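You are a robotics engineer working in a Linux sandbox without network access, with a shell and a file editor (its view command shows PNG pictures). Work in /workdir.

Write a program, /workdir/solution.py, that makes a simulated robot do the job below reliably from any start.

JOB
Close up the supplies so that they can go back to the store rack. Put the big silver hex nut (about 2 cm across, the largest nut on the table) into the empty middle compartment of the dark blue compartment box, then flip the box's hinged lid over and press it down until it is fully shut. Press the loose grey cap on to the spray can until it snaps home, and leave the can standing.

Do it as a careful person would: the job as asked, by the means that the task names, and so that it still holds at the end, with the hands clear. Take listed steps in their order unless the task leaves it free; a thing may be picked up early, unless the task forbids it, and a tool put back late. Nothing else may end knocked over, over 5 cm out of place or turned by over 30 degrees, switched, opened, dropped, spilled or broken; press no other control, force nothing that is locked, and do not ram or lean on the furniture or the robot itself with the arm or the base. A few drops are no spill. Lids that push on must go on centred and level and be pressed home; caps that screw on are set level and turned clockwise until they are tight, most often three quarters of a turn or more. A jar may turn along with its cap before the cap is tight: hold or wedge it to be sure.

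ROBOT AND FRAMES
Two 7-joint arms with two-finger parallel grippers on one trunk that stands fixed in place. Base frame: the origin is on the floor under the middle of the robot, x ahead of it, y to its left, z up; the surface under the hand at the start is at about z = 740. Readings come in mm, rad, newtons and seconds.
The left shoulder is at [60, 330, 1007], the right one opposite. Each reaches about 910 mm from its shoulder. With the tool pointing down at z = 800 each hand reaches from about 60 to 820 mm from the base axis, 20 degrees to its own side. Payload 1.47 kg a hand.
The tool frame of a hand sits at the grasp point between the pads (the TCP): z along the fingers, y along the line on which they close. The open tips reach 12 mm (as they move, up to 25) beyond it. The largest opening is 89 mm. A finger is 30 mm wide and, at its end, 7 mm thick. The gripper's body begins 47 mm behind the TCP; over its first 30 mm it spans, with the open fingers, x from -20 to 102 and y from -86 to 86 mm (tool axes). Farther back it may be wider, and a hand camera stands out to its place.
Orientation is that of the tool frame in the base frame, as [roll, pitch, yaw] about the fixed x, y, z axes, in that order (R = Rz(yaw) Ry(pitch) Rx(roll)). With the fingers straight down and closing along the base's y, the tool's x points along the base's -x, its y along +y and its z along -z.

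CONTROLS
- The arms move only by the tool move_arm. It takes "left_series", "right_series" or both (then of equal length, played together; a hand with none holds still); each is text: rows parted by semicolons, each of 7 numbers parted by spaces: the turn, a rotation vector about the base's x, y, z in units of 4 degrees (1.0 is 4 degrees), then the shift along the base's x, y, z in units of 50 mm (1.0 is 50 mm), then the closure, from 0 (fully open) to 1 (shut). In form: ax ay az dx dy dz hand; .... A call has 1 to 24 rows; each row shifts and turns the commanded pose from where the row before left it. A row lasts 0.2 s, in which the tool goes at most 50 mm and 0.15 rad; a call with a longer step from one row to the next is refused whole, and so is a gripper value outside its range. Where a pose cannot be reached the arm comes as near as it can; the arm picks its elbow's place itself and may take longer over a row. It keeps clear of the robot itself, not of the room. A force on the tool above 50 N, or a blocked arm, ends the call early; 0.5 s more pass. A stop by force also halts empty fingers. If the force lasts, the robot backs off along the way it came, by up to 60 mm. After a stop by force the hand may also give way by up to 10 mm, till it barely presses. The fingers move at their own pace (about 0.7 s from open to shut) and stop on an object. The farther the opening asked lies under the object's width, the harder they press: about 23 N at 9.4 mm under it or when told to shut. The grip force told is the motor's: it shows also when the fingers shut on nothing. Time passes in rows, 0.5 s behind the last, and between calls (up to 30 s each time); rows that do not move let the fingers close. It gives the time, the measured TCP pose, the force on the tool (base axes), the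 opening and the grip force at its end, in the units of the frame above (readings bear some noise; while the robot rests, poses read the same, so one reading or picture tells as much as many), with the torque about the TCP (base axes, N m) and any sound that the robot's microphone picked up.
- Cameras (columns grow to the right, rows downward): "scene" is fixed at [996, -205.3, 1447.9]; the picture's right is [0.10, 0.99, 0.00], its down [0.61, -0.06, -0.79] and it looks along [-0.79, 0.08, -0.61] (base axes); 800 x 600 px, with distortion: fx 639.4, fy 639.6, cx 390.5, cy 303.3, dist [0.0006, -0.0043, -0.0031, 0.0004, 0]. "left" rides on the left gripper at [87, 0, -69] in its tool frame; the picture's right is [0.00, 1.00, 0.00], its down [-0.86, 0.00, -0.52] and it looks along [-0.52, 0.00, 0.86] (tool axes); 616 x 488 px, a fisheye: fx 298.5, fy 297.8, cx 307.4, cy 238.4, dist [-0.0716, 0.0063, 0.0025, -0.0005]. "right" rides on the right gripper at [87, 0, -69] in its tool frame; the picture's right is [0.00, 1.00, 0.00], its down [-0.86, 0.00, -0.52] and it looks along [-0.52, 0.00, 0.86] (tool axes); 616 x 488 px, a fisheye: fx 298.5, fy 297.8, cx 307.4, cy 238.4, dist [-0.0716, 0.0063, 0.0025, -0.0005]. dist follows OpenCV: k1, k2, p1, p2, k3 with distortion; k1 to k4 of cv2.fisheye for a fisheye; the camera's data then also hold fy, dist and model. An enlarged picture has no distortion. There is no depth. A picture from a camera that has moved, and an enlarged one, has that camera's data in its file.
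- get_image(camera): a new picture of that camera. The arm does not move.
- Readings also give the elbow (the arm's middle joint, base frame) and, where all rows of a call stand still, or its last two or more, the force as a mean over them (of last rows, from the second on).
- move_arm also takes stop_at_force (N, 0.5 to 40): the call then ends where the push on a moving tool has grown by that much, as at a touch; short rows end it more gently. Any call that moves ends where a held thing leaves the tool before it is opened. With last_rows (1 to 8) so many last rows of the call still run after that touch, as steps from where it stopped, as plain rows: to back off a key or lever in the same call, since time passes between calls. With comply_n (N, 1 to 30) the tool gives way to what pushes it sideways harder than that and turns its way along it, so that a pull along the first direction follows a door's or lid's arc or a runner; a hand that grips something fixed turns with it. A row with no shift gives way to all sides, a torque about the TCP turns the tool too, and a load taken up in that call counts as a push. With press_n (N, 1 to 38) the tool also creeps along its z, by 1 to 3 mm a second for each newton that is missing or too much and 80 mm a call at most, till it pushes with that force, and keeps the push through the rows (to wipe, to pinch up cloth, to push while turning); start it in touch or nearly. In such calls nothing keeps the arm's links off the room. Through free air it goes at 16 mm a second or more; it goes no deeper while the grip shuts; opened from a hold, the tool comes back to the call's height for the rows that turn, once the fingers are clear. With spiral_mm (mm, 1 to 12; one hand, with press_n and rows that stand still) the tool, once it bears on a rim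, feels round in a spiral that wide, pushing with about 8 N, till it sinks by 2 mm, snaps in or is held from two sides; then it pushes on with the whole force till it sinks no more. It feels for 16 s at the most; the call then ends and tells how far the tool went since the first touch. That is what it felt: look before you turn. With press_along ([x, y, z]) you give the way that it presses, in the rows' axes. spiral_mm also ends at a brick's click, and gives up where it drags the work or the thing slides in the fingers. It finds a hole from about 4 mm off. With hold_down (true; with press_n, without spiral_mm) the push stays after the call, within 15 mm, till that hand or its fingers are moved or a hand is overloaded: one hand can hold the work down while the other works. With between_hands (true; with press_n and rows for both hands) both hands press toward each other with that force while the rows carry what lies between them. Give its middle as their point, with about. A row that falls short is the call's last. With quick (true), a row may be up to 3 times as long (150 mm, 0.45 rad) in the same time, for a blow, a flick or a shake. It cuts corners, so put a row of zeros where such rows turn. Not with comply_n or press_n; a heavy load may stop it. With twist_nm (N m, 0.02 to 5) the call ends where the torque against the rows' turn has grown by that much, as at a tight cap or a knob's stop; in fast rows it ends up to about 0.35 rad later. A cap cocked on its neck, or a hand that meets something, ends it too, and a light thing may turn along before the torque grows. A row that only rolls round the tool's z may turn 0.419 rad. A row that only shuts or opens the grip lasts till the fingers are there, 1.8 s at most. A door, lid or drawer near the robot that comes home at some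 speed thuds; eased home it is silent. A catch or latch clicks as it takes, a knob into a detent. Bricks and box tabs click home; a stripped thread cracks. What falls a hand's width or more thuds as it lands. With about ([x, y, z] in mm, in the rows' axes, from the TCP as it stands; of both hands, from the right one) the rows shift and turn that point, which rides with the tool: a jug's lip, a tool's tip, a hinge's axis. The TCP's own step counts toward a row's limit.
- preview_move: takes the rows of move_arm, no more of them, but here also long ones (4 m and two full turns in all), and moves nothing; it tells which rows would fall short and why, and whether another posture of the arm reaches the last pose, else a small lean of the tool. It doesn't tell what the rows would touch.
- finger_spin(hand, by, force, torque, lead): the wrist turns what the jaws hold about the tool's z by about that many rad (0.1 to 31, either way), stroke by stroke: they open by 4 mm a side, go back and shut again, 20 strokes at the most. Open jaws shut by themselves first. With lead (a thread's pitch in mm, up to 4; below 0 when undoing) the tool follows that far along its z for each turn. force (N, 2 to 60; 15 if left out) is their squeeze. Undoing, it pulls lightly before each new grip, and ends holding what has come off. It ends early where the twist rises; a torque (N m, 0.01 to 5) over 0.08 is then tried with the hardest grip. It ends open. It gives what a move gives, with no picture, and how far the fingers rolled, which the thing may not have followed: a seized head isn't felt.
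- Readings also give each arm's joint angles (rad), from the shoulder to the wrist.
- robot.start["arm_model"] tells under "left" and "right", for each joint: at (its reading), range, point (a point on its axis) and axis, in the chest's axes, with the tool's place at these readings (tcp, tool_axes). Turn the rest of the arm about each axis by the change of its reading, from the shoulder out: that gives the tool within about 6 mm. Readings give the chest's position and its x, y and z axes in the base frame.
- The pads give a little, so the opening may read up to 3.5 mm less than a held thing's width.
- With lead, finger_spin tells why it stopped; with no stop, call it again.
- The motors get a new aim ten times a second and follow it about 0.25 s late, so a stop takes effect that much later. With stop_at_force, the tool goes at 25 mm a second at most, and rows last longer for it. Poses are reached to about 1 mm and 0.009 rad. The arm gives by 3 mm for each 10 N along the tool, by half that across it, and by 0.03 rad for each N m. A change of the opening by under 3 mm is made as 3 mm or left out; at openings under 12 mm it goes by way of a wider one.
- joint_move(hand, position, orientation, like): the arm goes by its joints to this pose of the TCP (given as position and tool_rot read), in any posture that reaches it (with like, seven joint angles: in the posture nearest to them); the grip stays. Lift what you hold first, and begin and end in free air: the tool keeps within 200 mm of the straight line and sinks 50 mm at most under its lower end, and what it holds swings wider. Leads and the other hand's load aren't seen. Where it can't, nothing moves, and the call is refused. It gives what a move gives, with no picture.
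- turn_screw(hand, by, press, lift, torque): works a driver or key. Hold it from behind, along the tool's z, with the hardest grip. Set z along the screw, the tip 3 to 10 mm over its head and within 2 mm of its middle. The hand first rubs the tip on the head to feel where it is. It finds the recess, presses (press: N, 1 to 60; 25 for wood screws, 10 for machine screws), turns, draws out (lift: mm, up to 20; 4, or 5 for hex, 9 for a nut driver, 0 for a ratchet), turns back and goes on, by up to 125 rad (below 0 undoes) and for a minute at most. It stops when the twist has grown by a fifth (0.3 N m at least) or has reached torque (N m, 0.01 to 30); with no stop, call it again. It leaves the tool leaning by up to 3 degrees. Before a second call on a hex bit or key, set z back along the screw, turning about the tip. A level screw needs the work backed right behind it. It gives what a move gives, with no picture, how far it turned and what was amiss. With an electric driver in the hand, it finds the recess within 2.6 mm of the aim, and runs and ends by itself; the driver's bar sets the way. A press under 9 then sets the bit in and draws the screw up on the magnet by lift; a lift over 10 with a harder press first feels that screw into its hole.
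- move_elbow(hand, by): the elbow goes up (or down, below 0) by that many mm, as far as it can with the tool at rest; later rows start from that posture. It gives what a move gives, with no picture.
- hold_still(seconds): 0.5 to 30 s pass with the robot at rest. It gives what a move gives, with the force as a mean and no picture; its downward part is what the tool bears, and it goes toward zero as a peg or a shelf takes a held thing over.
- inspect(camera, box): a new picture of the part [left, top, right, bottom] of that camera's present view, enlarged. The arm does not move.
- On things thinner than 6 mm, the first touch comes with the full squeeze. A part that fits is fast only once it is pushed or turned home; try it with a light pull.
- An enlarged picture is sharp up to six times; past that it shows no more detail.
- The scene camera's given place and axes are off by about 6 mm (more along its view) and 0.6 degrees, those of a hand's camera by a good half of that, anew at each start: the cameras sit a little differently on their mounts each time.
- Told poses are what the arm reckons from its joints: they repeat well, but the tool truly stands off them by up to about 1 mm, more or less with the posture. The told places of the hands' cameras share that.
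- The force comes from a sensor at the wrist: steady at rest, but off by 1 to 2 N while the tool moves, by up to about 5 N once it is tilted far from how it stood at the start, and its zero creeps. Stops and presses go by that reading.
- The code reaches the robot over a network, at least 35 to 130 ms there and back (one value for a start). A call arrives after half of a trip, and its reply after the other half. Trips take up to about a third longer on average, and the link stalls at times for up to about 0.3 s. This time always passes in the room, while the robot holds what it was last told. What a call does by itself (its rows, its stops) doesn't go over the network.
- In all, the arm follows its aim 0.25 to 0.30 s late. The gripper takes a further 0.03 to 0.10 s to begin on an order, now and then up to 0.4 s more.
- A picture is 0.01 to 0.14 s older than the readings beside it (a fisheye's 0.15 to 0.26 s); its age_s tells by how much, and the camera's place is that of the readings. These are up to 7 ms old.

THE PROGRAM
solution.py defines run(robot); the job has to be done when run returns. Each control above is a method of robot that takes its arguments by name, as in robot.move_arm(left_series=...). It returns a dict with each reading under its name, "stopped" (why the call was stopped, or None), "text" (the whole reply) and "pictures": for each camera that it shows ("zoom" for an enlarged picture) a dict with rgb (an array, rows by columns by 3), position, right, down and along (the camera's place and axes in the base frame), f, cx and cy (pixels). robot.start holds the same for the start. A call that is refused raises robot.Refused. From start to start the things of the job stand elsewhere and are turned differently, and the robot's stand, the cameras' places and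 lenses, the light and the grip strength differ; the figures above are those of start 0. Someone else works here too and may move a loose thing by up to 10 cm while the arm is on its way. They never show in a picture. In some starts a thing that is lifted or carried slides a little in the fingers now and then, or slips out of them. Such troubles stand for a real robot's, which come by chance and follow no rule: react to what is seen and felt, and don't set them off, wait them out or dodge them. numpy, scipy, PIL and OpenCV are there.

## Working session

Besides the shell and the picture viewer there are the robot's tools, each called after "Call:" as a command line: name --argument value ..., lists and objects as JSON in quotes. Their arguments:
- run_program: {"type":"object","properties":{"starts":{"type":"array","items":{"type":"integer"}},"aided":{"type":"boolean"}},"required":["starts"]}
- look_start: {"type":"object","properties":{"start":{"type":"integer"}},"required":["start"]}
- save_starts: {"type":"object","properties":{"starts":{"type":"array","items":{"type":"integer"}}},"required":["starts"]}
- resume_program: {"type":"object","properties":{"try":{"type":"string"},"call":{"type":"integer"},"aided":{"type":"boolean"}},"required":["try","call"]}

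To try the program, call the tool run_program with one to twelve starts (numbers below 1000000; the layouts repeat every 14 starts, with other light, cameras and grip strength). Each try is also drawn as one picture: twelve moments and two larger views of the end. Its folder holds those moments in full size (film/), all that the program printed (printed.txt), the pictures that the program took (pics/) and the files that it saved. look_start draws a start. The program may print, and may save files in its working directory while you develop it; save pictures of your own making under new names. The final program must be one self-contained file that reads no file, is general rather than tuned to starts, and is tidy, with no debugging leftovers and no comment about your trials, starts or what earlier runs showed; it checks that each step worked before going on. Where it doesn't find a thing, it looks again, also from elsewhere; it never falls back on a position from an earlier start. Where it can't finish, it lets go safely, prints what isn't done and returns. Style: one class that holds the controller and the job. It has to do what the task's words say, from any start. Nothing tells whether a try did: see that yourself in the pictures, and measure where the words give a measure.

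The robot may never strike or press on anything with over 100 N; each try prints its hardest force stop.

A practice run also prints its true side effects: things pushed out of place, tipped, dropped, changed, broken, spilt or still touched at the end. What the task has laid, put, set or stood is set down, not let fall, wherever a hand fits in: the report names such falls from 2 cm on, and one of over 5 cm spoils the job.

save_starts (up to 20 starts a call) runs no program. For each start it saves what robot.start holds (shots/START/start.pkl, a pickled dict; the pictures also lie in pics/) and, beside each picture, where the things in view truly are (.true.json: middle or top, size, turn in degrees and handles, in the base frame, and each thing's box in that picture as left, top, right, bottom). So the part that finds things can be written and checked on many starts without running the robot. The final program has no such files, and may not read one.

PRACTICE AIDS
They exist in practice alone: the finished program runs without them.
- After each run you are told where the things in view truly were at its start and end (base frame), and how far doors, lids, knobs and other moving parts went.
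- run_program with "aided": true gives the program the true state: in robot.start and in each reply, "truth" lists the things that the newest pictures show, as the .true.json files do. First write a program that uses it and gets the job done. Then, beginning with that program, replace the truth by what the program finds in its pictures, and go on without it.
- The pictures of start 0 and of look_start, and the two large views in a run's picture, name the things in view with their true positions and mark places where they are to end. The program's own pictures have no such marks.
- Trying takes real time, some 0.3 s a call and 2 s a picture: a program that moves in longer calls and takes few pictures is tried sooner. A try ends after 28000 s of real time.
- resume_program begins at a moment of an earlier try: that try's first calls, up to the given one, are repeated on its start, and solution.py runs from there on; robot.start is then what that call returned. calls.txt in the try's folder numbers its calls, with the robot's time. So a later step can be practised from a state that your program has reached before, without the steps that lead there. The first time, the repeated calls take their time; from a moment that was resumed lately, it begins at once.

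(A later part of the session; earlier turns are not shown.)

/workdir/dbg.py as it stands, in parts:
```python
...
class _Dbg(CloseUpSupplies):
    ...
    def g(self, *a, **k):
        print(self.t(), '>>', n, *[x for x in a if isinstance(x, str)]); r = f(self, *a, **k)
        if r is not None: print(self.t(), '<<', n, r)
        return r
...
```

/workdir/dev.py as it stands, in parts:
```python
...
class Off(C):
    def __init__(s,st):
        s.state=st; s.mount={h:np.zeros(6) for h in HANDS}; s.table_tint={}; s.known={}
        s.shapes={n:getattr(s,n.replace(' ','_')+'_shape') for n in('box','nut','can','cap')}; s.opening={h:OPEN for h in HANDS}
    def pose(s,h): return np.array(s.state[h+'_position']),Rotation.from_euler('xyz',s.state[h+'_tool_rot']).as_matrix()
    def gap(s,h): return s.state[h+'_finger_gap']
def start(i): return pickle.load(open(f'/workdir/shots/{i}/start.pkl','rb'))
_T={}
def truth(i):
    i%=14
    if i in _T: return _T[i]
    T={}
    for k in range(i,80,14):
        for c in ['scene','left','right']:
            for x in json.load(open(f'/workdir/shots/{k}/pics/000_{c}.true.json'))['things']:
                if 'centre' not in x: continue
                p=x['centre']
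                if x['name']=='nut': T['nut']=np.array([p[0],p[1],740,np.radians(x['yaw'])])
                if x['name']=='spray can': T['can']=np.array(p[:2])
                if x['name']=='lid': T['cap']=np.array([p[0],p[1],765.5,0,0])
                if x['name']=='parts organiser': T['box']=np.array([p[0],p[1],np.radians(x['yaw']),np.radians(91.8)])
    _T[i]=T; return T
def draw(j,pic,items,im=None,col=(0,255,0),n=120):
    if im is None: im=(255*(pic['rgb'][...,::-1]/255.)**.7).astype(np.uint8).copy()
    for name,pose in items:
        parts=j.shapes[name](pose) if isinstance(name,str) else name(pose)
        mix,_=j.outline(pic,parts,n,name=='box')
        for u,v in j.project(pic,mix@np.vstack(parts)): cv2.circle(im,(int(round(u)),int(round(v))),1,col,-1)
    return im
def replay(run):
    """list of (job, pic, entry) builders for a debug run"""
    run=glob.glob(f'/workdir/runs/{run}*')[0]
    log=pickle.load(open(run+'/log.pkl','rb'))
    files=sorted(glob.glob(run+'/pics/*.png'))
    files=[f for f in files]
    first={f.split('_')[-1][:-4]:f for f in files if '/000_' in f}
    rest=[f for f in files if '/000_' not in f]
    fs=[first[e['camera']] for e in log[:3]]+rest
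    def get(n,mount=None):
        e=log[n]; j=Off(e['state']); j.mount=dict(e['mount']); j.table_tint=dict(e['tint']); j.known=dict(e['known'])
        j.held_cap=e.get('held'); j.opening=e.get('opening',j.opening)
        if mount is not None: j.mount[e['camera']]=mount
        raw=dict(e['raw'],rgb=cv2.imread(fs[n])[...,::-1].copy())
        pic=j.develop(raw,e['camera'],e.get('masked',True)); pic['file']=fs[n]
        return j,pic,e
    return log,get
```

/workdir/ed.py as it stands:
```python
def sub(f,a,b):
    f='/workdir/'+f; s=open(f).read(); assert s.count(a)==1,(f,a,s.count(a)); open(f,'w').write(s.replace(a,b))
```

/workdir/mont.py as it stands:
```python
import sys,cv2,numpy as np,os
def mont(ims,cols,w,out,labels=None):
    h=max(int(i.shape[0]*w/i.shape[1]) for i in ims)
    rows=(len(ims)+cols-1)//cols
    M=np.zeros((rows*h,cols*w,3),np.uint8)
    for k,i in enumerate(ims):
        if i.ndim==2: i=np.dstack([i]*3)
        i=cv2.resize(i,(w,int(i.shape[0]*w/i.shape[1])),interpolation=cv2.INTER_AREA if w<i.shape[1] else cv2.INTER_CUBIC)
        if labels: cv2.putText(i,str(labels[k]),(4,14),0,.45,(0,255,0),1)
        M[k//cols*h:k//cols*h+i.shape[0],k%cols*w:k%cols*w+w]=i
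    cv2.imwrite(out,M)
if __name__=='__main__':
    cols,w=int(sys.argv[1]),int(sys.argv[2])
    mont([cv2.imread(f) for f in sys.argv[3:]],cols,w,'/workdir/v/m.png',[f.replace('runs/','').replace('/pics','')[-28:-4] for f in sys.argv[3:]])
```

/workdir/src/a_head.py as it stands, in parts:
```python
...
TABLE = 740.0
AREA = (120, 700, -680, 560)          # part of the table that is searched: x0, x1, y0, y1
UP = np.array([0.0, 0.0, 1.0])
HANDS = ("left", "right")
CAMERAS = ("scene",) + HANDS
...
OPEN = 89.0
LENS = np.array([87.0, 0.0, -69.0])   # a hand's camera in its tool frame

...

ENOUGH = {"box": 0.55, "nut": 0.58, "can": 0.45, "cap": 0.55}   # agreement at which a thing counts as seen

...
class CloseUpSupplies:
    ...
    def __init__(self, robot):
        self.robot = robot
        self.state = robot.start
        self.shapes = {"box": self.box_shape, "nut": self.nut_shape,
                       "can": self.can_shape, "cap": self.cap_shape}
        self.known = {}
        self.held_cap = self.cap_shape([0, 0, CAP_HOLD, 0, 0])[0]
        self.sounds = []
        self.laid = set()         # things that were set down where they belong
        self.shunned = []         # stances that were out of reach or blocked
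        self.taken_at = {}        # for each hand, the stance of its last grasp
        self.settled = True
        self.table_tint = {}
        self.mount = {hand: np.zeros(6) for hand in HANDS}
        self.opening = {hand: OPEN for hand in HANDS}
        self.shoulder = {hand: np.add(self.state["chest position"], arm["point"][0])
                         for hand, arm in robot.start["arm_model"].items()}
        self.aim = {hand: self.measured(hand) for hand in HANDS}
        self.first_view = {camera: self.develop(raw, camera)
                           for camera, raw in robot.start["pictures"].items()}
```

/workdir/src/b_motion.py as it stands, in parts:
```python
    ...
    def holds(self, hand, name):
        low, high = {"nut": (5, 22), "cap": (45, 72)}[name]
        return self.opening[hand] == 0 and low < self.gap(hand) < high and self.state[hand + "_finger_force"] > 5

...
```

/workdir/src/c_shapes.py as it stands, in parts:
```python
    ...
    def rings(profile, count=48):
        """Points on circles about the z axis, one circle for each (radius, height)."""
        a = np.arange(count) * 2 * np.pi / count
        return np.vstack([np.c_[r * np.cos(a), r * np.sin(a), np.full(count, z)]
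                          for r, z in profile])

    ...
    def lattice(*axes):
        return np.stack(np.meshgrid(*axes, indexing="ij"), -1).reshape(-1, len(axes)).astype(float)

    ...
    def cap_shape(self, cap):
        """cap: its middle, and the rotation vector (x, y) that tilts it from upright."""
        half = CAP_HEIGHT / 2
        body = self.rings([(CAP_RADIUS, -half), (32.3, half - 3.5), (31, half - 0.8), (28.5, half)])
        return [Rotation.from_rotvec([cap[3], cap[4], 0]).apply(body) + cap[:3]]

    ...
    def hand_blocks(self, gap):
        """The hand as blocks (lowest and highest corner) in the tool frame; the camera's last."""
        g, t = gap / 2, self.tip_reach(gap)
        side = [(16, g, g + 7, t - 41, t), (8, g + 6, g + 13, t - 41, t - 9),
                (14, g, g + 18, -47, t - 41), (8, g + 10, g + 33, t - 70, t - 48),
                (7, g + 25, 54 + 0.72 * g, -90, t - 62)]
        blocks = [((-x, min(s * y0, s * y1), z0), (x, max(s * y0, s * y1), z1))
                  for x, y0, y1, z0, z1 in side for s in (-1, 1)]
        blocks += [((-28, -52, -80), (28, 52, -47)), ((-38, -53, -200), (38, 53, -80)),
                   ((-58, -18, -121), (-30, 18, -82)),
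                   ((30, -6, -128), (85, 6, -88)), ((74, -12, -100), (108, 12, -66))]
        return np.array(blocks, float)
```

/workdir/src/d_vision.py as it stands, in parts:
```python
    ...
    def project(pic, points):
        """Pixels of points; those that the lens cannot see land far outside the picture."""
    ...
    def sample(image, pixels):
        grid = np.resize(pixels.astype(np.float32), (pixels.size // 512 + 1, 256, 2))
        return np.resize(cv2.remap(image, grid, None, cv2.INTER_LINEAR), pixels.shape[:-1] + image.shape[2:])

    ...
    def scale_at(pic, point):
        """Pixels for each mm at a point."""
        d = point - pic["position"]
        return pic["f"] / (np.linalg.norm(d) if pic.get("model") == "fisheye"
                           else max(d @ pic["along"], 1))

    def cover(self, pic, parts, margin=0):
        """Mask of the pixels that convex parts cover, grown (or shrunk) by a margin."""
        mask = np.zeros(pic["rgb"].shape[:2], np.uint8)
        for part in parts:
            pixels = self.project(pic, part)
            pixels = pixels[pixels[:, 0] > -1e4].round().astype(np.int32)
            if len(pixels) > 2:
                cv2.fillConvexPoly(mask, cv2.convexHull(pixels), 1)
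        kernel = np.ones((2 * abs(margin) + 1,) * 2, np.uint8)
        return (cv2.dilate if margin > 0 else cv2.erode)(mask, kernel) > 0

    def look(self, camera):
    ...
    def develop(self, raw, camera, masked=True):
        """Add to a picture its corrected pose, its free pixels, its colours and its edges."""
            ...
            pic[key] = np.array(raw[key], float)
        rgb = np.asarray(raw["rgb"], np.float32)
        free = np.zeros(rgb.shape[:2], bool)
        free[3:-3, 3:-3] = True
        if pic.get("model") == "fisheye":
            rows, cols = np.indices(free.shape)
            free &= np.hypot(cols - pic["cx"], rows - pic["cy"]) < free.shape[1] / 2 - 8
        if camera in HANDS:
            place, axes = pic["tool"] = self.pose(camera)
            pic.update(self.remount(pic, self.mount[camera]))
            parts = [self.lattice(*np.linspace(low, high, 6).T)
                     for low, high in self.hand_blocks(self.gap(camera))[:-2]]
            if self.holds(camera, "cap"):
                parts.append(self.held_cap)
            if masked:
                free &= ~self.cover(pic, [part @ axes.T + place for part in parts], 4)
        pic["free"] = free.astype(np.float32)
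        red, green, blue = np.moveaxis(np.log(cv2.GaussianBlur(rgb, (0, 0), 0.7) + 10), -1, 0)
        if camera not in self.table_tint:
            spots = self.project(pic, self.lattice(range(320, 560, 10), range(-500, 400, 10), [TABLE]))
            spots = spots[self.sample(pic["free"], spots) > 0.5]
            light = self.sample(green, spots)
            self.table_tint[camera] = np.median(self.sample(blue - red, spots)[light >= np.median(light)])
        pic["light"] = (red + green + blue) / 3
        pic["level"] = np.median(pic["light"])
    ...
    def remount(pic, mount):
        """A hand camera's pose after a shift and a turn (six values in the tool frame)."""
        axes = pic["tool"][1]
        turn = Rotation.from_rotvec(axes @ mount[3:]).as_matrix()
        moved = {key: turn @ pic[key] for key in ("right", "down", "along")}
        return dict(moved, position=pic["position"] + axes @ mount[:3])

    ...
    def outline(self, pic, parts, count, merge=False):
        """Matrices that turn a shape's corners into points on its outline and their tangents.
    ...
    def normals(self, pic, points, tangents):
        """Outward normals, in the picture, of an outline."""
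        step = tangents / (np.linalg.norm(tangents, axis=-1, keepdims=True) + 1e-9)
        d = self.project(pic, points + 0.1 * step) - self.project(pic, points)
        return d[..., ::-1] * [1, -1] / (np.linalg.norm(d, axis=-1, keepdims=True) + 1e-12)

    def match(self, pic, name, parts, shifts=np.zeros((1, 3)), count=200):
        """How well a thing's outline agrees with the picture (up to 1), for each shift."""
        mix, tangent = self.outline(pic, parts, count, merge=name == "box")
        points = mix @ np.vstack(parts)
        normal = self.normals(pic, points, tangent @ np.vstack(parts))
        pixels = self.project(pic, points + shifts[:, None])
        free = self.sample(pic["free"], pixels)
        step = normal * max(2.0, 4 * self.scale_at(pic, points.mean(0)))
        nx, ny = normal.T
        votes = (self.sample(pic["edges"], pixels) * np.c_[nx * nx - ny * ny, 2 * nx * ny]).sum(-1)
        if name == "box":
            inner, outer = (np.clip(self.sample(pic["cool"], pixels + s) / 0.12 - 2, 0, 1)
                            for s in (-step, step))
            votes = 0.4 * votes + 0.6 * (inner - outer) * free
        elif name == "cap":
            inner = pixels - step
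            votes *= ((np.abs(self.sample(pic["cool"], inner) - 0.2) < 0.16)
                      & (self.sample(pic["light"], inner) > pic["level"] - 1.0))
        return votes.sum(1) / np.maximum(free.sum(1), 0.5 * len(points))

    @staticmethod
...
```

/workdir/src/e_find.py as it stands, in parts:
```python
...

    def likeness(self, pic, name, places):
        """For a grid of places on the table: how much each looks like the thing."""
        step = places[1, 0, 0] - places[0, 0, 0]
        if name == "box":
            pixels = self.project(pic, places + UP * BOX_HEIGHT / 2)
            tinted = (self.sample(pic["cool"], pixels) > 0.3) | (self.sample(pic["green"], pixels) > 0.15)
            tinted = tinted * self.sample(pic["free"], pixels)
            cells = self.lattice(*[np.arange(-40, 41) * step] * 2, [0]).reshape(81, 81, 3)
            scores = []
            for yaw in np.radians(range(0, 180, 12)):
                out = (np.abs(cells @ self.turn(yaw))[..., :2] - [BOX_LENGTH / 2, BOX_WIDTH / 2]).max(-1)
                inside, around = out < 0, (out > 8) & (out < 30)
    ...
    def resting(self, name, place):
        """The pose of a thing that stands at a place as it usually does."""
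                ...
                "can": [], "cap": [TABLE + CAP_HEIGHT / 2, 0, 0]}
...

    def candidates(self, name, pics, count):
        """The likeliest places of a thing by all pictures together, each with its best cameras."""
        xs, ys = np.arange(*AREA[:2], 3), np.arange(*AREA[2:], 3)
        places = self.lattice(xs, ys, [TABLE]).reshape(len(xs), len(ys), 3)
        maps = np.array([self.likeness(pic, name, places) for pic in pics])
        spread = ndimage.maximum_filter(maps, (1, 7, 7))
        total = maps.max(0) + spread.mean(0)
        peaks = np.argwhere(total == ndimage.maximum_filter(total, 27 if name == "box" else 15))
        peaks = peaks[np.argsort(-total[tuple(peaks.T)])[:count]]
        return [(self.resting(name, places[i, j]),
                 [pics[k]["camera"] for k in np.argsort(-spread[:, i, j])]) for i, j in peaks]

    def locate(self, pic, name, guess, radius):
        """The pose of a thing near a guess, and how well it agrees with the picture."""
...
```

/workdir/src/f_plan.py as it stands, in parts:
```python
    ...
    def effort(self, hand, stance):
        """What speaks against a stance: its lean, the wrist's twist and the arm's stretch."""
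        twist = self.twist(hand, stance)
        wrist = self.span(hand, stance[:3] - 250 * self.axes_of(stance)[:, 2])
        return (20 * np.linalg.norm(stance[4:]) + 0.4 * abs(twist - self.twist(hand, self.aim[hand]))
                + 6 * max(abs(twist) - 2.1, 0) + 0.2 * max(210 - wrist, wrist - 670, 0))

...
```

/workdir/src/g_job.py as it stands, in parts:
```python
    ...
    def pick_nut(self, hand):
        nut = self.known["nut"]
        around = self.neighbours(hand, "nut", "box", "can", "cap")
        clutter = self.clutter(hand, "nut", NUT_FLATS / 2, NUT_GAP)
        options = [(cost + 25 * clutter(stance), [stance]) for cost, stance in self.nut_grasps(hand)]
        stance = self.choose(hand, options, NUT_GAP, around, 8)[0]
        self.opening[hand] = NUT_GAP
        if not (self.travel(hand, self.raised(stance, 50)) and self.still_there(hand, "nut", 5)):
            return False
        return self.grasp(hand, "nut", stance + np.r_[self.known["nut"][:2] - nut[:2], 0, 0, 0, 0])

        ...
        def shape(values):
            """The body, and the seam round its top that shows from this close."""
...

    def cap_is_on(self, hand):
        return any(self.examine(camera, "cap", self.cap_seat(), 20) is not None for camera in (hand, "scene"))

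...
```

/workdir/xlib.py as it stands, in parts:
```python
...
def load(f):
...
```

```bash
cd /workdir && python3 - <<'E'
import json,glob,collections
S=collections.defaultdict(list)
for i in range(14):
    seen={}
    for f in glob.glob(f'shots/{i}/pics/*.true.json'):
        for t in json.load(open(f))['things']:
            c=t.get('centre') or t.get('top')
            seen[(t['name'],tuple(c))]=t
    for (n,c),t in seen.items(): S[n].append((i,c,t.get('size')))
for n,v in S.items(): print(n,len(v), v[0][1:], set(tuple(s) for _,_,s in v if s) if len(v)<20 and len(set(tuple(s) for _,_,s in v if s))<3 else '')
E
python3 - <<'E'
import sys; sys.path.insert(0,'/workdir')
import cv2; from mont import mont
ims=[cv2.imread(f'/workdir/shots/{i}/pics/000_scene.png')[230:600,40:800] for i in (1,3,6,9,11,12)]
ims=[(255*(im/255.)**.7).astype('uint8') for im in ims]
mont(ims,2,720,'/workdir/v/m.png',list('1 3 6 9 11 12'.split()))
E
```

```text
nut 14 ((437.0, 23.0, 744.0), [19.0, 16.0, 8.0]) {(19.0, 16.0, 8.0)}
parts organiser 28 ((305.0, -382.0, 743.0), [44.0, 88.0]) 
organiser lid 14 ((267.0, -349.0, 818.0), None) set()
spray can 14 ((272.0, -27.0, 829.0), [66.0, 66.0, 179.0]) {(66.0, 66.0, 179.0)}
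wire offcut 2 ((487.0, -519.0, 741.0), [31.0, 7.0, 2.0]) {(29.0, 7.0, 2.0), (31.0, 7.0, 2.0)}
sensor mount plate 2 ((525.0, -460.0, 746.0), [70.0, 50.0, 13.0]) {(70.0, 50.0, 13.0)}
plastic offcut 4 ((488.0, -379.0, 746.0), [32.0, 18.0, 13.0]) {(32.0, 18.0, 13.0)}
terminal block 131 ((372.0, -360.0, 750.0), [15.0, 9.0, 12.0]) 
lid 8 ((430.0, 280.0, 766.0), [66.0, 66.0, 51.0]) {(66.0, 66.0, 51.0)}
marker pen 1 ((600.0, 295.0, 749.0), [135.0, 20.0, 18.0]) {(135.0, 20.0, 18.0)}
glue gun trigger 1 ((568.0, -218.0, 755.0), None) set()
cordless glue gun 1 ((564.0, -219.0, 754.0), [176.0, 104.0, 29.0]) {(176.0, 104.0, 29.0)}
hook-and-loop roll 2 ((574.0, -140.0, 747.0), [96.0, 96.0, 13.0]) {(96.0, 96.0, 13.0)}
glue gun switch 1 ((552.0, -235.0, 773.0), None) set()
```

View /workdir/v/m.png

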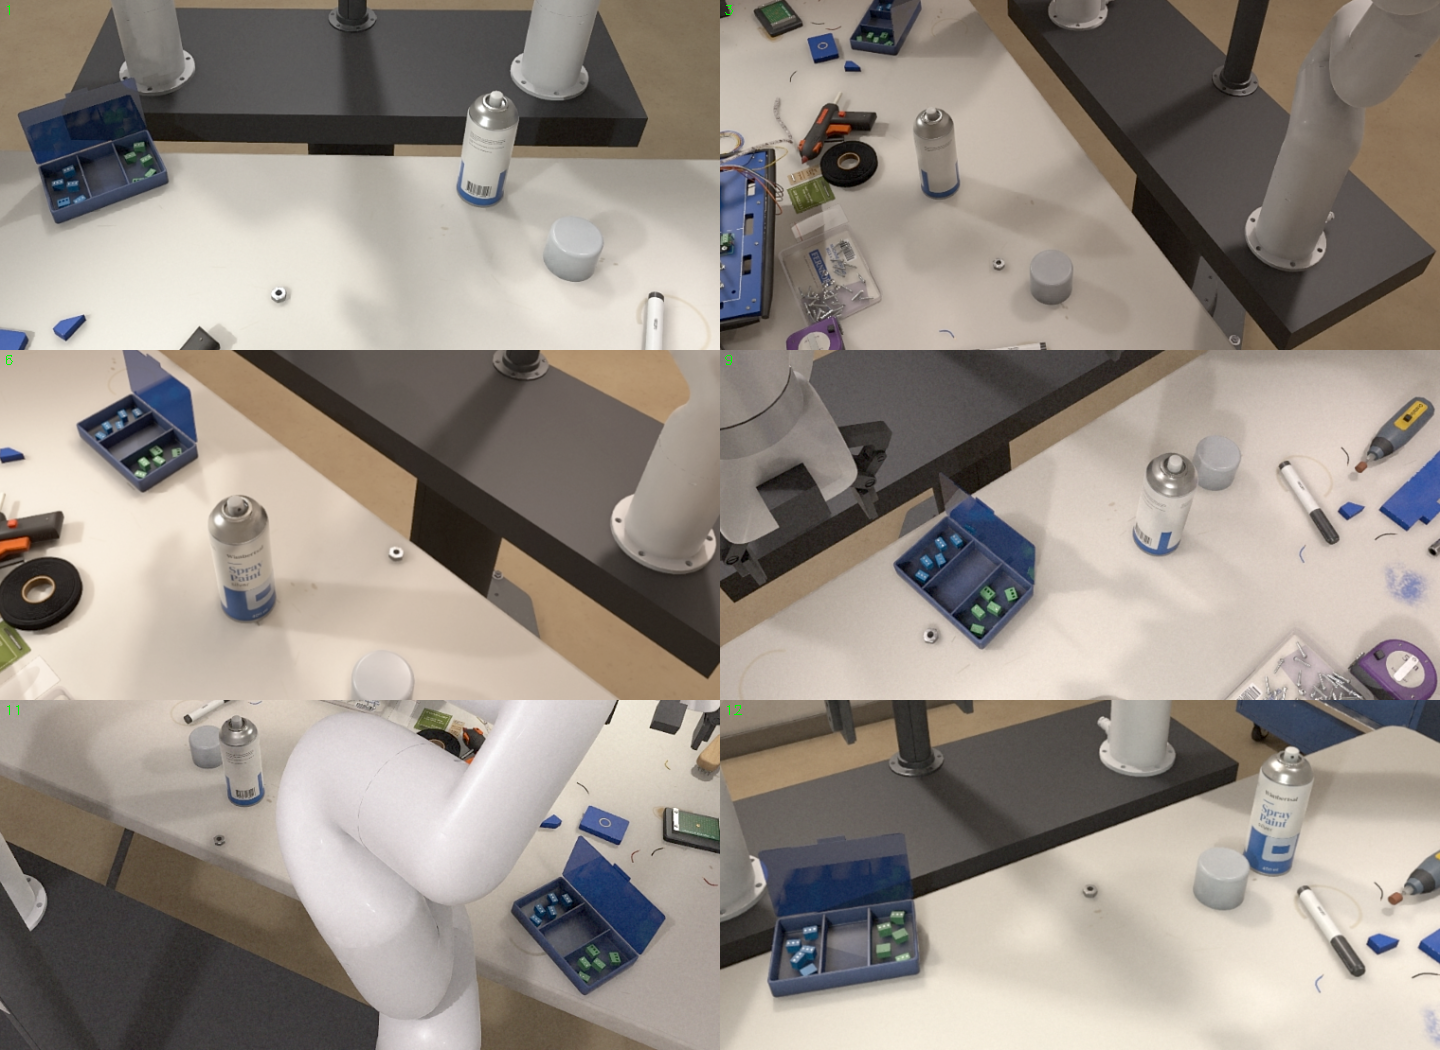

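```bash
cd /workdir && cp -r src src_v2 && ls runs | tr '\n' ' '; python3 - <<'E'
from dev import *
s=start(0)
print(np.round(s['arm_model']['left']['point']), s['arm_model']['left']['tcp'], s['left_elbow'])
E
cat ed.py; ls *.py
```

```text
002_start4 003_start1 004_start1 005_start1 009_start4 010_start0 010_start2 010_start3 010_start4 010_start5 010_start7 011_start12 011_start2 011_start7 012_start7 013_start1 013_start10 013_start11 013_start13 013_start14 013_start3 013_start5 013_start6 013_start8 013_start9 [[ 60. 330.   0.]
 [ 60. 330.   0.]
 [ 55. 334. 293.]
 [ 93. 298. 294.]
 [337.  61. 382.]
 [337.  61. 382.]
 [391.   8. 285.]] [391.3, 8.2, 135.1] [92.9, 297.9, 1301.1]
def sub(f,a,b):
    f='/workdir/'+f; s=open(f).read(); assert s.count(a)==1,(f,a,s.count(a)); open(f,'w').write(s.replace(a,b))
dbg.py
dev.py
ed.py
mont.py
rep.py
show.py
solution.py
t.py
xlib.py
```

```bash
cd /workdir && python3 - <<'E'
from ed import sub
sub('src/c_shapes.py','''        return np.array(blocks, float)
''','''        return np.array(blocks, float)

    def arm_shape(self, hand, own_view):
        """An arm with its hand and load, or only as much of it as its own camera sees."""
        place, axes = self.pose(hand)
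        blocks = self.hand_blocks(self.gap(hand))
        parts = [self.lattice(*np.linspace(low, high, 6).T) for low, high in blocks[:-2 if own_view else None]]
        parts = [part @ axes.T + place for part in parts + [self.held_cap] * self.holds(hand, "cap")]
        joints = [self.shoulder[hand] - 250 * UP, self.shoulder[hand], self.state[hand + "_elbow"],
                  place - WRIST * axes[:, 2]]
        ball = self.rings([(30, -48), (56, -16), (56, 16), (30, 48)], 10)
        for a, b in zip(joints, joints[1:]):
            parts += [ball + point for point in np.linspace(a, b, 9)]
        return parts
''')
sub('src/a_head.py','''LENS = np''','''WRIST = 250.0                         # from the TCP back to the wrist's joint
LENS = np''')
sub('src/f_plan.py','stance[:3] - 250 *','stance[:3] - WRIST *')
sub('src/d_vision.py','''            place, axes = pic["tool"] = self.pose(camera)
            pic.update(self.remount(pic, self.mount[camera]))
            parts = [self.lattice(*np.linspace(low, high, 6).T)
                     for low, high in self.hand_blocks(self.gap(camera))[:-2]]
            if self.holds(camera, "cap"):
                parts.append(self.held_cap)
            if masked:
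                free &= ~self.cover(pic, [part @ axes.T + place for part in parts], 4)
''','''            pic["tool"] = self.pose(camera)
            pic.update(self.remount(pic, self.mount[camera]))
        for hand in HANDS if masked else ():
            free &= ~self.cover(pic, self.arm_shape(hand, own_view=hand == camera))
''')
sub('src/d_vision.py','''    def cover(self, pic, parts, margin=0):
        """Mask of the pixels that convex parts cover, grown (or shrunk) by a margin."""''','''    def cover(self, pic, parts):
        """Mask of the pixels that convex parts cover, with a small margin."""''')
sub('src/d_vision.py','''        kernel = np.ones((2 * abs(margin) + 1,) * 2, np.uint8)
        return (cv2.dilate if margin > 0 else cv2.erode)(mask, kernel) > 0
''','''        return cv2.dilate(mask, np.ones((9, 9), np.uint8)) > 0
''')
sub('dev.py',"s.opening={h:OPEN for h in HANDS}\n","s.opening={h:OPEN for h in HANDS}\n        s.shoulder={'left':np.array([60,330,1007.]),'right':np.array([60,-330,1007.])}; s.held_cap=s.cap_shape([0,0,16,0,0])[0]; s.laid=set()\n        xs, ys = np.arange(*AREA[:2], 3), np.arange(*AREA[2:], 3); s.places=s.lattice(xs, ys, [TABLE]).reshape(len(xs), len(ys), 3); s.ground=np.zeros(s.places.shape[:2])\n")
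sub('dev.py',"j.held_cap=e.get('held');","j.held_cap=e.get('held',j.held_cap);")
E
python3 - <<'E'
from dev import *
ims=[]
log,get=replay('013_start11')
for n in (44,48,45,46,47,58,59,60):
    j,pic,e=get(n); im=draw(j,pic,[]); m=pic['free']<.5; im[m]=im[m]*np.array([.6,.6,1]); ims.append(im)
mont(ims,4,330,'v/m.png',['']*8)
E
```

```text
(no output)
```

View /workdir/v/m.png

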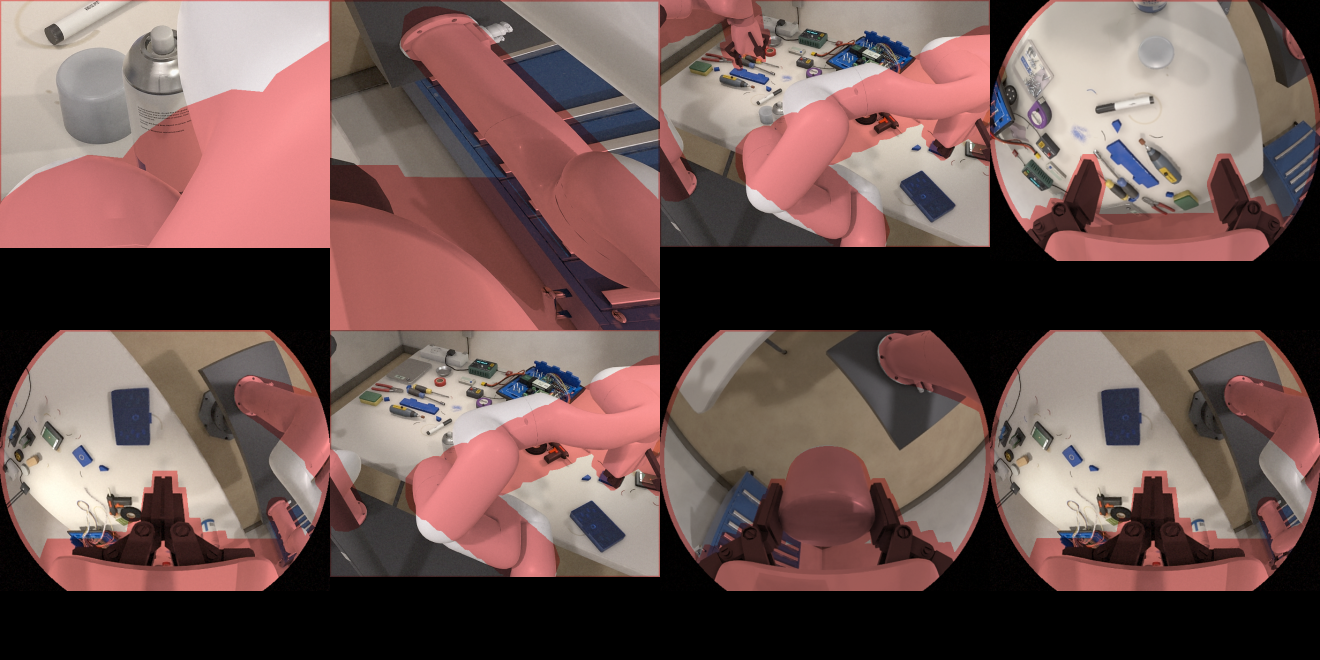

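```bash
cd /workdir && cat > stats.py <<'E'
# rescoring of all logged fits under variants
from dev import *
import sys
from multiprocessing import Pool
def votes_of(j,pic,name,parts):
    mix, tangent = j.outline(pic, parts, 200, merge=name == "box")
    points = mix @ np.vstack(parts)
    normal = j.normals(pic, points, tangent @ np.vstack(parts))
    pixels = j.project(pic, points)
    free = j.sample(pic["free"], pixels)
    step = normal * max(2.0, 4 * j.scale_at(pic, points.mean(0)))
    nx, ny = normal.T
    votes = (j.sample(pic["edges"], pixels) * np.c_[nx * nx - ny * ny, 2 * nx * ny]).sum(-1)
    if name == "box":
        inner, outer = (np.clip(j.sample(pic["cool"], pixels + s) / 0.12 - 2, 0, 1) for s in (-step, step))
        votes = 0.4 * votes + 0.6 * (inner - outer) * free
    elif name == "cap":
        inner = pixels - step
        votes *= ((np.abs(j.sample(pic["cool"], inner) - 0.2) < 0.16) & (j.sample(pic["light"], inner) > pic["level"] - 1.0))
    return votes,free,normal
def do(r):
    out=[]; log,get=replay(r); T=truth(int(r.split('start')[1]))
    for n,e in enumerate(log):
        if not e['calls']: continue
        j,pic,e=get(n)
        for name,guess,radius,pose,score in e['calls']:
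            t=e['truth'].get(name); t=T.get(name) if t is None else t
            if name=='cap' and pose[2]>800: t=T['can']
            if t is None: continue
            err=np.linalg.norm(np.array(t[:2])-pose[:2])
            p2,s2=j.locate(pic,name,pose,2 if name!='box' else 4); foot=np.r_[p2[:2],TABLE]
            parts=[q+(q-foot)*j.size for q in j.shapes[name](p2)]
            out.append((r,n,e['camera'],name,err,score,votes_of(j,pic,name,parts),[b for b in e['by'] if b in('survey','still_there','neighbours','find','cap_is_on')]))
    return out
if __name__=='__main__':
    runs=[d.split('/')[-1] for d in sorted(glob.glob('runs/01[13]_*'))]
    with Pool(2) as p: R=sum(p.map(do,runs),[])
    pickle.dump(R,open('stats.pkl','wb'))
E
sed -i "s#run=glob.glob(f'/workdir/runs/{run}\*')\[0\]#run=sorted(glob.glob(f'/workdir/runs/{run}*'))[0]#" dev.py
export OMP_NUM_THREADS=1; time python3 stats.py; cat > st2.py <<'E'
import pickle,numpy as np
R=pickle.load(open('stats.pkl','rb'))
def sc(v,floor,bal):
    votes,free,normal=v; w=1/((normal@normal.T)**8).sum(1) if bal else np.ones(len(free)); w/=w.sum()
    return votes@w/max(free@w,floor)
for name in('box','can','cap','nut'):
    X=[r for r in R if r[3]==name]; tr=[r for r in X if r[4]<(7 if r[2]!='scene' else 16)]; fa=[r for r in X if r[4]>=(7 if r[2]!='scene' else 16)]
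    print(name,len(tr),len(fa))
    for lab,L in(('T',sorted(tr,key=lambda r:sc(r[6],.5,1))[:6]),('F',sorted(fa,key=lambda r:-sc(r[6],.5,1))[:5])):
        for r in L: print(' ',lab,r[0][4:],r[1],r[2],'err %.0f old %.2f new %.2f bal %.2f free %.2f'%(r[4],r[5],sc(r[6],.5,0),sc(r[6],.5,1),r[6][1].mean()),r[7][-1:])
E
python3 st2.py
```

```text
box 119 27
  T start7 54 scene err 11 old 0.14 new 0.17 bal 0.27 free 0.09 ['neighbours']
  T start2 13 right err 0 old 0.81 new 0.49 bal 0.45 free 0.83 ['neighbours']
  T start1 16 right err 5 old 0.56 new 0.56 bal 0.62 free 1.00 ['neighbours']
  T start2 31 right err 1 old 0.61 new 0.62 bal 0.70 free 0.94 ['still_there']
  T start13 25 right err 1 old 0.64 new 0.65 bal 0.70 free 0.93 ['still_there']
  T start2 23 right err 1 old 0.83 new 0.83 bal 0.70 free 0.92 ['neighbours']
  F start6 25 right err 8 old 0.56 new 0.48 bal 0.52 free 0.75 ['neighbours']
  F start6 81 right err 807 old 0.47 new 0.61 bal 0.38 free 1.00 ['find']
  F start6 75 left err 915 old 0.48 new 0.46 bal 0.37 free 0.89 ['find']
  F start6 54 scene err 360 old 0.36 new 0.41 bal 0.37 free 0.80 ['find']
  F start6 62 right err 256 old 0.37 new 0.45 bal 0.37 free 0.78 ['find']
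can 81 18
  T start11 26 scene err 8 old 0.06 new 0.08 bal 0.09 free 0.87 ['neighbours']
  T start11 44 scene err 5 old 0.38 new 0.50 bal 0.51 free 0.71 ['neighbours']
  T start7 23 scene err 12 old 0.48 new 0.60 bal 0.59 free 0.99 ['neighbours']
  T start13 35 left err 2 old 0.61 new 0.61 bal 0.61 free 0.40 ['still_there']
  T start9 37 left err 1 old 0.62 new 0.62 bal 0.61 free 0.40 ['still_there']
  T start14 45 left err 1 old 0.64 new 0.64 bal 0.63 free 0.40 ['still_there']
  F start11 83 right err 12 old 0.65 new 0.65 bal 0.67 free 1.00 ['find']
  F start13 12 right err 10 old 0.67 new 0.62 bal 0.64 free 1.00 ['find']
  F start1 21 scene err 20 old 0.57 new 0.43 bal 0.42 free 1.00 ['neighbours']
  F start1 17 scene err 19 old 0.42 new 0.42 bal 0.41 free 1.00 ['neighbours']
  F start11 61 right err 502 old 0.49 new 0.38 bal 0.30 free 0.34 ['find']
cap 86 3
  T start7 45 left err 2 old 0.56 new 0.56 bal 0.46 free 0.77 ['neighbours']
  T start7 35 left err 2 old 0.58 new 0.58 bal 0.48 free 0.76 ['neighbours']
  T start7 33 scene err 15 old 0.48 new 0.48 bal 0.48 free 1.00 ['neighbours']
  T start7 29 scene err 15 old 0.48 new 0.49 bal 0.49 free 1.00 ['neighbours']
  T start7 43 scene err 15 old 0.49 new 0.50 bal 0.50 free 1.00 ['neighbours']
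  T start7 39 scene err 15 old 0.50 new 0.50 bal 0.50 free 1.00 ['neighbours']
  F start3 13 right err 7 old 0.86 new 0.86 bal 0.88 free 1.00 ['find']
  F start7 44 right err 148 old 0.08 new 0.08 bal 0.09 free 1.00 ['neighbours']
  F start7 34 right err 148 old 0.07 new 0.06 bal 0.07 free 1.00 ['neighbours']
nut 76 11
  T start6 94 left err 2 old 0.55 new 0.56 bal 0.57 free 1.00 ['still_there']
  T start6 99 left err 1 old 0.55 new 0.56 bal 0.58 free 1.00 ['still_there']
  T start6 104 left err 2 old 0.56 new 0.56 bal 0.58 free 1.00 ['still_there']
  T start6 44 right err 2 old 0.68 new 0.69 bal 0.70 free 1.00 ['still_there']
  T start6 39 right err 2 old 0.68 new 0.69 bal 0.71 free 1.00 ['still_there']
  T start6 49 right err 2 old 0.70 new 0.70 bal 0.71 free 1.00 ['still_there']
  F start1 29 scene err 23 old 0.93 new 0.93 bal 0.93 free 1.00 ['find']
  F start1 14 scene err 22 old 0.90 new 0.86 bal 0.87 free 1.00 ['find']
  F start7 14 scene err 593 old 0.35 new 0.35 bal 0.38 free 1.00 ['find']
  F start2 20 scene err 672 old 0.24 new 0.23 bal 0.23 free 1.00 ['find']
  F start11 20 right err 82 old 0.11 new 0.12 bal 0.12 free 1.00 ['survey']
real	0m25.578s
user	0m46.537s
sys	0m0.684s
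/workdir/st2.py:4: RuntimeWarning: divide by zero encountered in divide
  votes,free,normal=v; w=1/((normal@normal.T)**8).sum(1) if bal else np.ones(len(free)); w/=w.sum()
/workdir/st2.py:4: RuntimeWarning: invalid value encountered in divide
  votes,free,normal=v; w=1/((normal@normal.T)**8).sum(1) if bal else np.ones(len(free)); w/=w.sum()
```

```bash
cd /workdir && python3 - <<'E'
from ed import sub
sub('src/d_vision.py','''        return votes.sum(1) / np.maximum(free.sum(1), 0.5 * len(points))
''','''        # All directions count alike, or any two long straight edges would pass for a can.
        weight = 1 / np.maximum(((normal @ normal.T) ** 8).sum(1), 0.08 * len(points))
        return votes @ weight / np.maximum(free @ weight, 0.5 * weight.sum())
''')
sub('src/a_head.py','ENOUGH = {"box": 0.55, "nut": 0.58, "can": 0.45, "cap": 0.55}','ENOUGH = {"box": 0.58, "nut": 0.53, "can": 0.5, "cap": 0.55} ')
sub('src/e_find.py','''        xs, ys = np.arange(*AREA[:2], 3), np.arange(*AREA[2:], 3)
        places = self.lattice(xs, ys, [TABLE]).reshape(len(xs), len(ys), 3)
        maps = np.array([self.likeness(pic, name, places) for pic in pics])
''','''        maps = np.array([self.likeness(pic, name) for pic in pics])
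''')
sub('src/e_find.py','self.resting(name, places[i, j])','self.resting(name, self.places[i, j])')
sub('src/e_find.py','''    def likeness(self, pic, name, places):
        """For a grid of places on the table: how much each looks like the thing."""
        step = places[1, 0, 0] - places[0, 0, 0]
''','''    def note_ground(self, pic):
        """Add a picture's votes on which places are bare table."""
        pixels = self.project(pic, self.places)
        free, light, cool = (self.sample(pic[key], pixels) for key in ("free", "light", "cool"))
        bare = (np.abs(cool) < 0.15) & (light > np.percentile(pic["light"], 90) - 1.0)
        self.ground += free * np.where(bare, 1, -1)

    def likeness(self, pic, name):
        """How much each place on the table looks like a thing."""
        places, step = self.places, GRID
''')
sub('src/a_head.py','UP = np','GRID = 3.0                            # spacing of the places in it\nUP = np')
sub('src/a_head.py','''        self.known = {}
''','''        self.known = {}
        xs, ys = np.arange(*AREA[:2], GRID), np.arange(*AREA[2:], GRID)
        self.places = self.lattice(xs, ys, [TABLE]).reshape(len(xs), len(ys), 3)
        self.ground = np.zeros((len(xs), len(ys)))
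''')
E
cat > ranks.py <<'E'
from dev import *
from multiprocessing import Pool
import sys
def do(i):
    st=start(i); j=Off(st); T=truth(i)
    if len(sys.argv)>1:
        f=j.arm_shape; j.arm_shape=lambda h,own_view: f(h,True)[:-27] if own_view else []
    pics=[j.develop(st['pictures'][c],c) for c in CAMERAS]; o={}
    for name in('box','can','cap','nut'):
        c=j.candidates(name,pics,8); d=[np.linalg.norm(g[:2]-T[name][:2]) for g,_ in c]
        o[name]=next((k for k,x in enumerate(d) if x<(55 if name=='box' else 30)),9)
    for p in pics: j.note_ground(p)
    return o,j.ground
if __name__=='__main__':
    with Pool(2) as p: R=p.map(do,range(80))
    for name in('box','can','cap','nut'): print(name,''.join(str(r[0][name]) for r in R))
    ims=[]
    for i in range(14,28):
        im=cv2.cvtColor(np.clip(128+40*R[i][1],0,255).astype('uint8'),cv2.COLOR_GRAY2BGR)
        for n,p in truth(i).items(): cv2.circle(im,(int((p[1]+680)/3),int((p[0]-120)/3)),3,(0,0,255),-1)
        ims.append(im)
    mont(ims,3,414,'v/m.png',[str(i) for i in range(14)])
E
export OMP_NUM_THREADS=1; time python3 ranks.py nomask; python3 ranks.py
```

```text
multiprocessing.pool.RemoteTraceback: 
"""
Traceback (most recent call last):
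  File "/workdir/ranks.py", line 10, in do
    c=j.candidates(name,pics,8); d=[np.linalg.norm(g[:2]-T[name][:2]) for g,_ in c]
                                                         ~^^^^^^
KeyError: 'cap'
"""

The above exception was the direct cause of the following exception:

Traceback (most recent call last):
  File "/workdir/ranks.py", line 15, in <module>
    with Pool(2) as p: R=p.map(do,range(80))
                         ~~~~~^^^^^^^^^^^^^^
KeyError: 'cap'

real	1m12.405s
user	2m17.005s
sys	0m0.533s
multiprocessing.pool.RemoteTraceback: 
"""
Traceback (most recent call last):
  File "/workdir/ranks.py", line 10, in do
    c=j.candidates(name,pics,8); d=[np.linalg.norm(g[:2]-T[name][:2]) for g,_ in c]
                                                         ~^^^^^^
KeyError: 'cap'
"""

The above exception was the direct cause of the following exception:

Traceback (most recent call last):
  File "/workdir/ranks.py", line 15, in <module>
    with Pool(2) as p: R=p.map(do,range(80))
                         ~~~~~^^^^^^^^^^^^^^
KeyError: 'cap'
```

View /workdir/v/m.png

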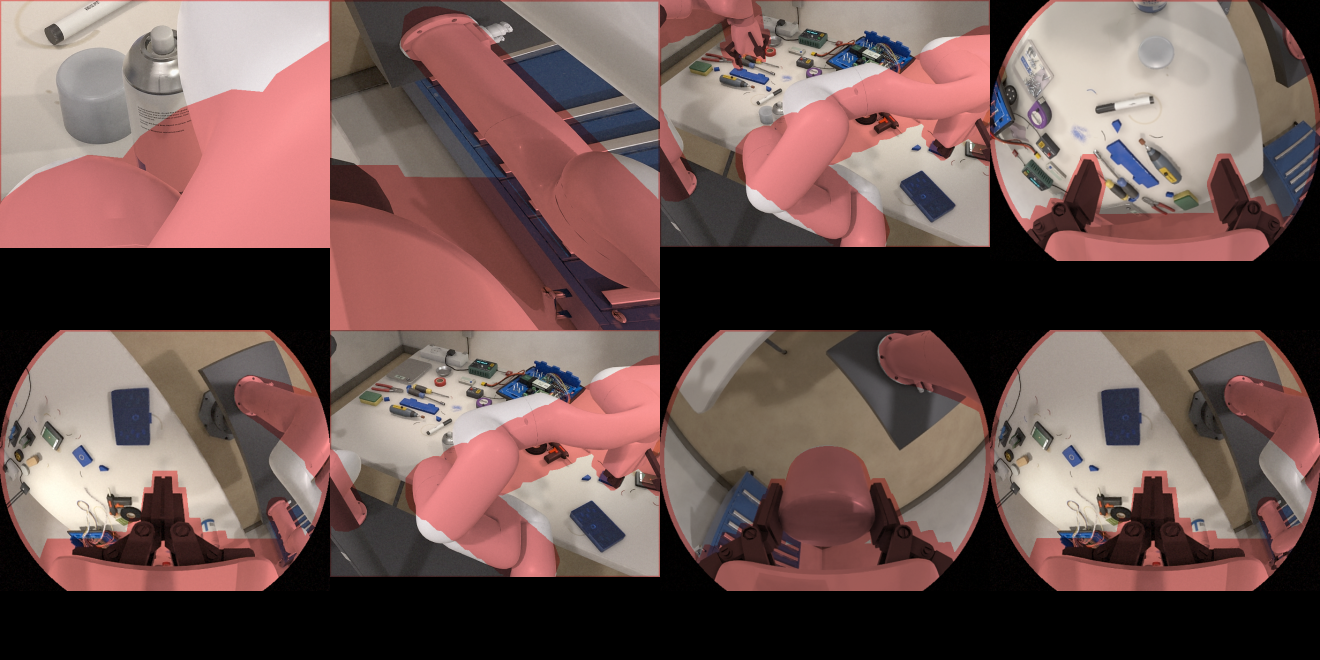

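```bash
cd /workdir && python3 - <<'E'
from ed import sub
sub('dev.py','    _T[i]=T; return T',"    T.setdefault('cap',np.r_[[(380,230),(430,280),(430,280),(430,230),(430,280),(480,230),(480,230),(380,230),(430,180),(430,180),(380,230),(480,230),(380,230),(380,230)][i],765.5,0,0])\n    _T[i]=T; return T")
E
export OMP_NUM_THREADS=1; python3 ranks.py nomask 2>&1 | tail -4; python3 ranks.py 2>&1 | tail -4
```

```text
box 00000000000000000000000000000000000000000000000000000000000000000000000000000000
can 00000000000000000000000000060000000000000000000000000000000000000000000000000000
cap 00000000000000000000000000000000000000000000000000000000000000000000000000000000
nut 00000000000001000001000000000000000001010000000002000002100010000000000000000001
box 00000000000000000000000000000000000000000000000000000000000000000000000000000000
can 00000000000000000000000000060000000000000000000000000000000000000000000000000000
cap 00000000000000000000000000000000000000000000000000000000000000000000000000000000
nut 00000000000001000001000000000000000001030000000002000002100010000000000000000001
```

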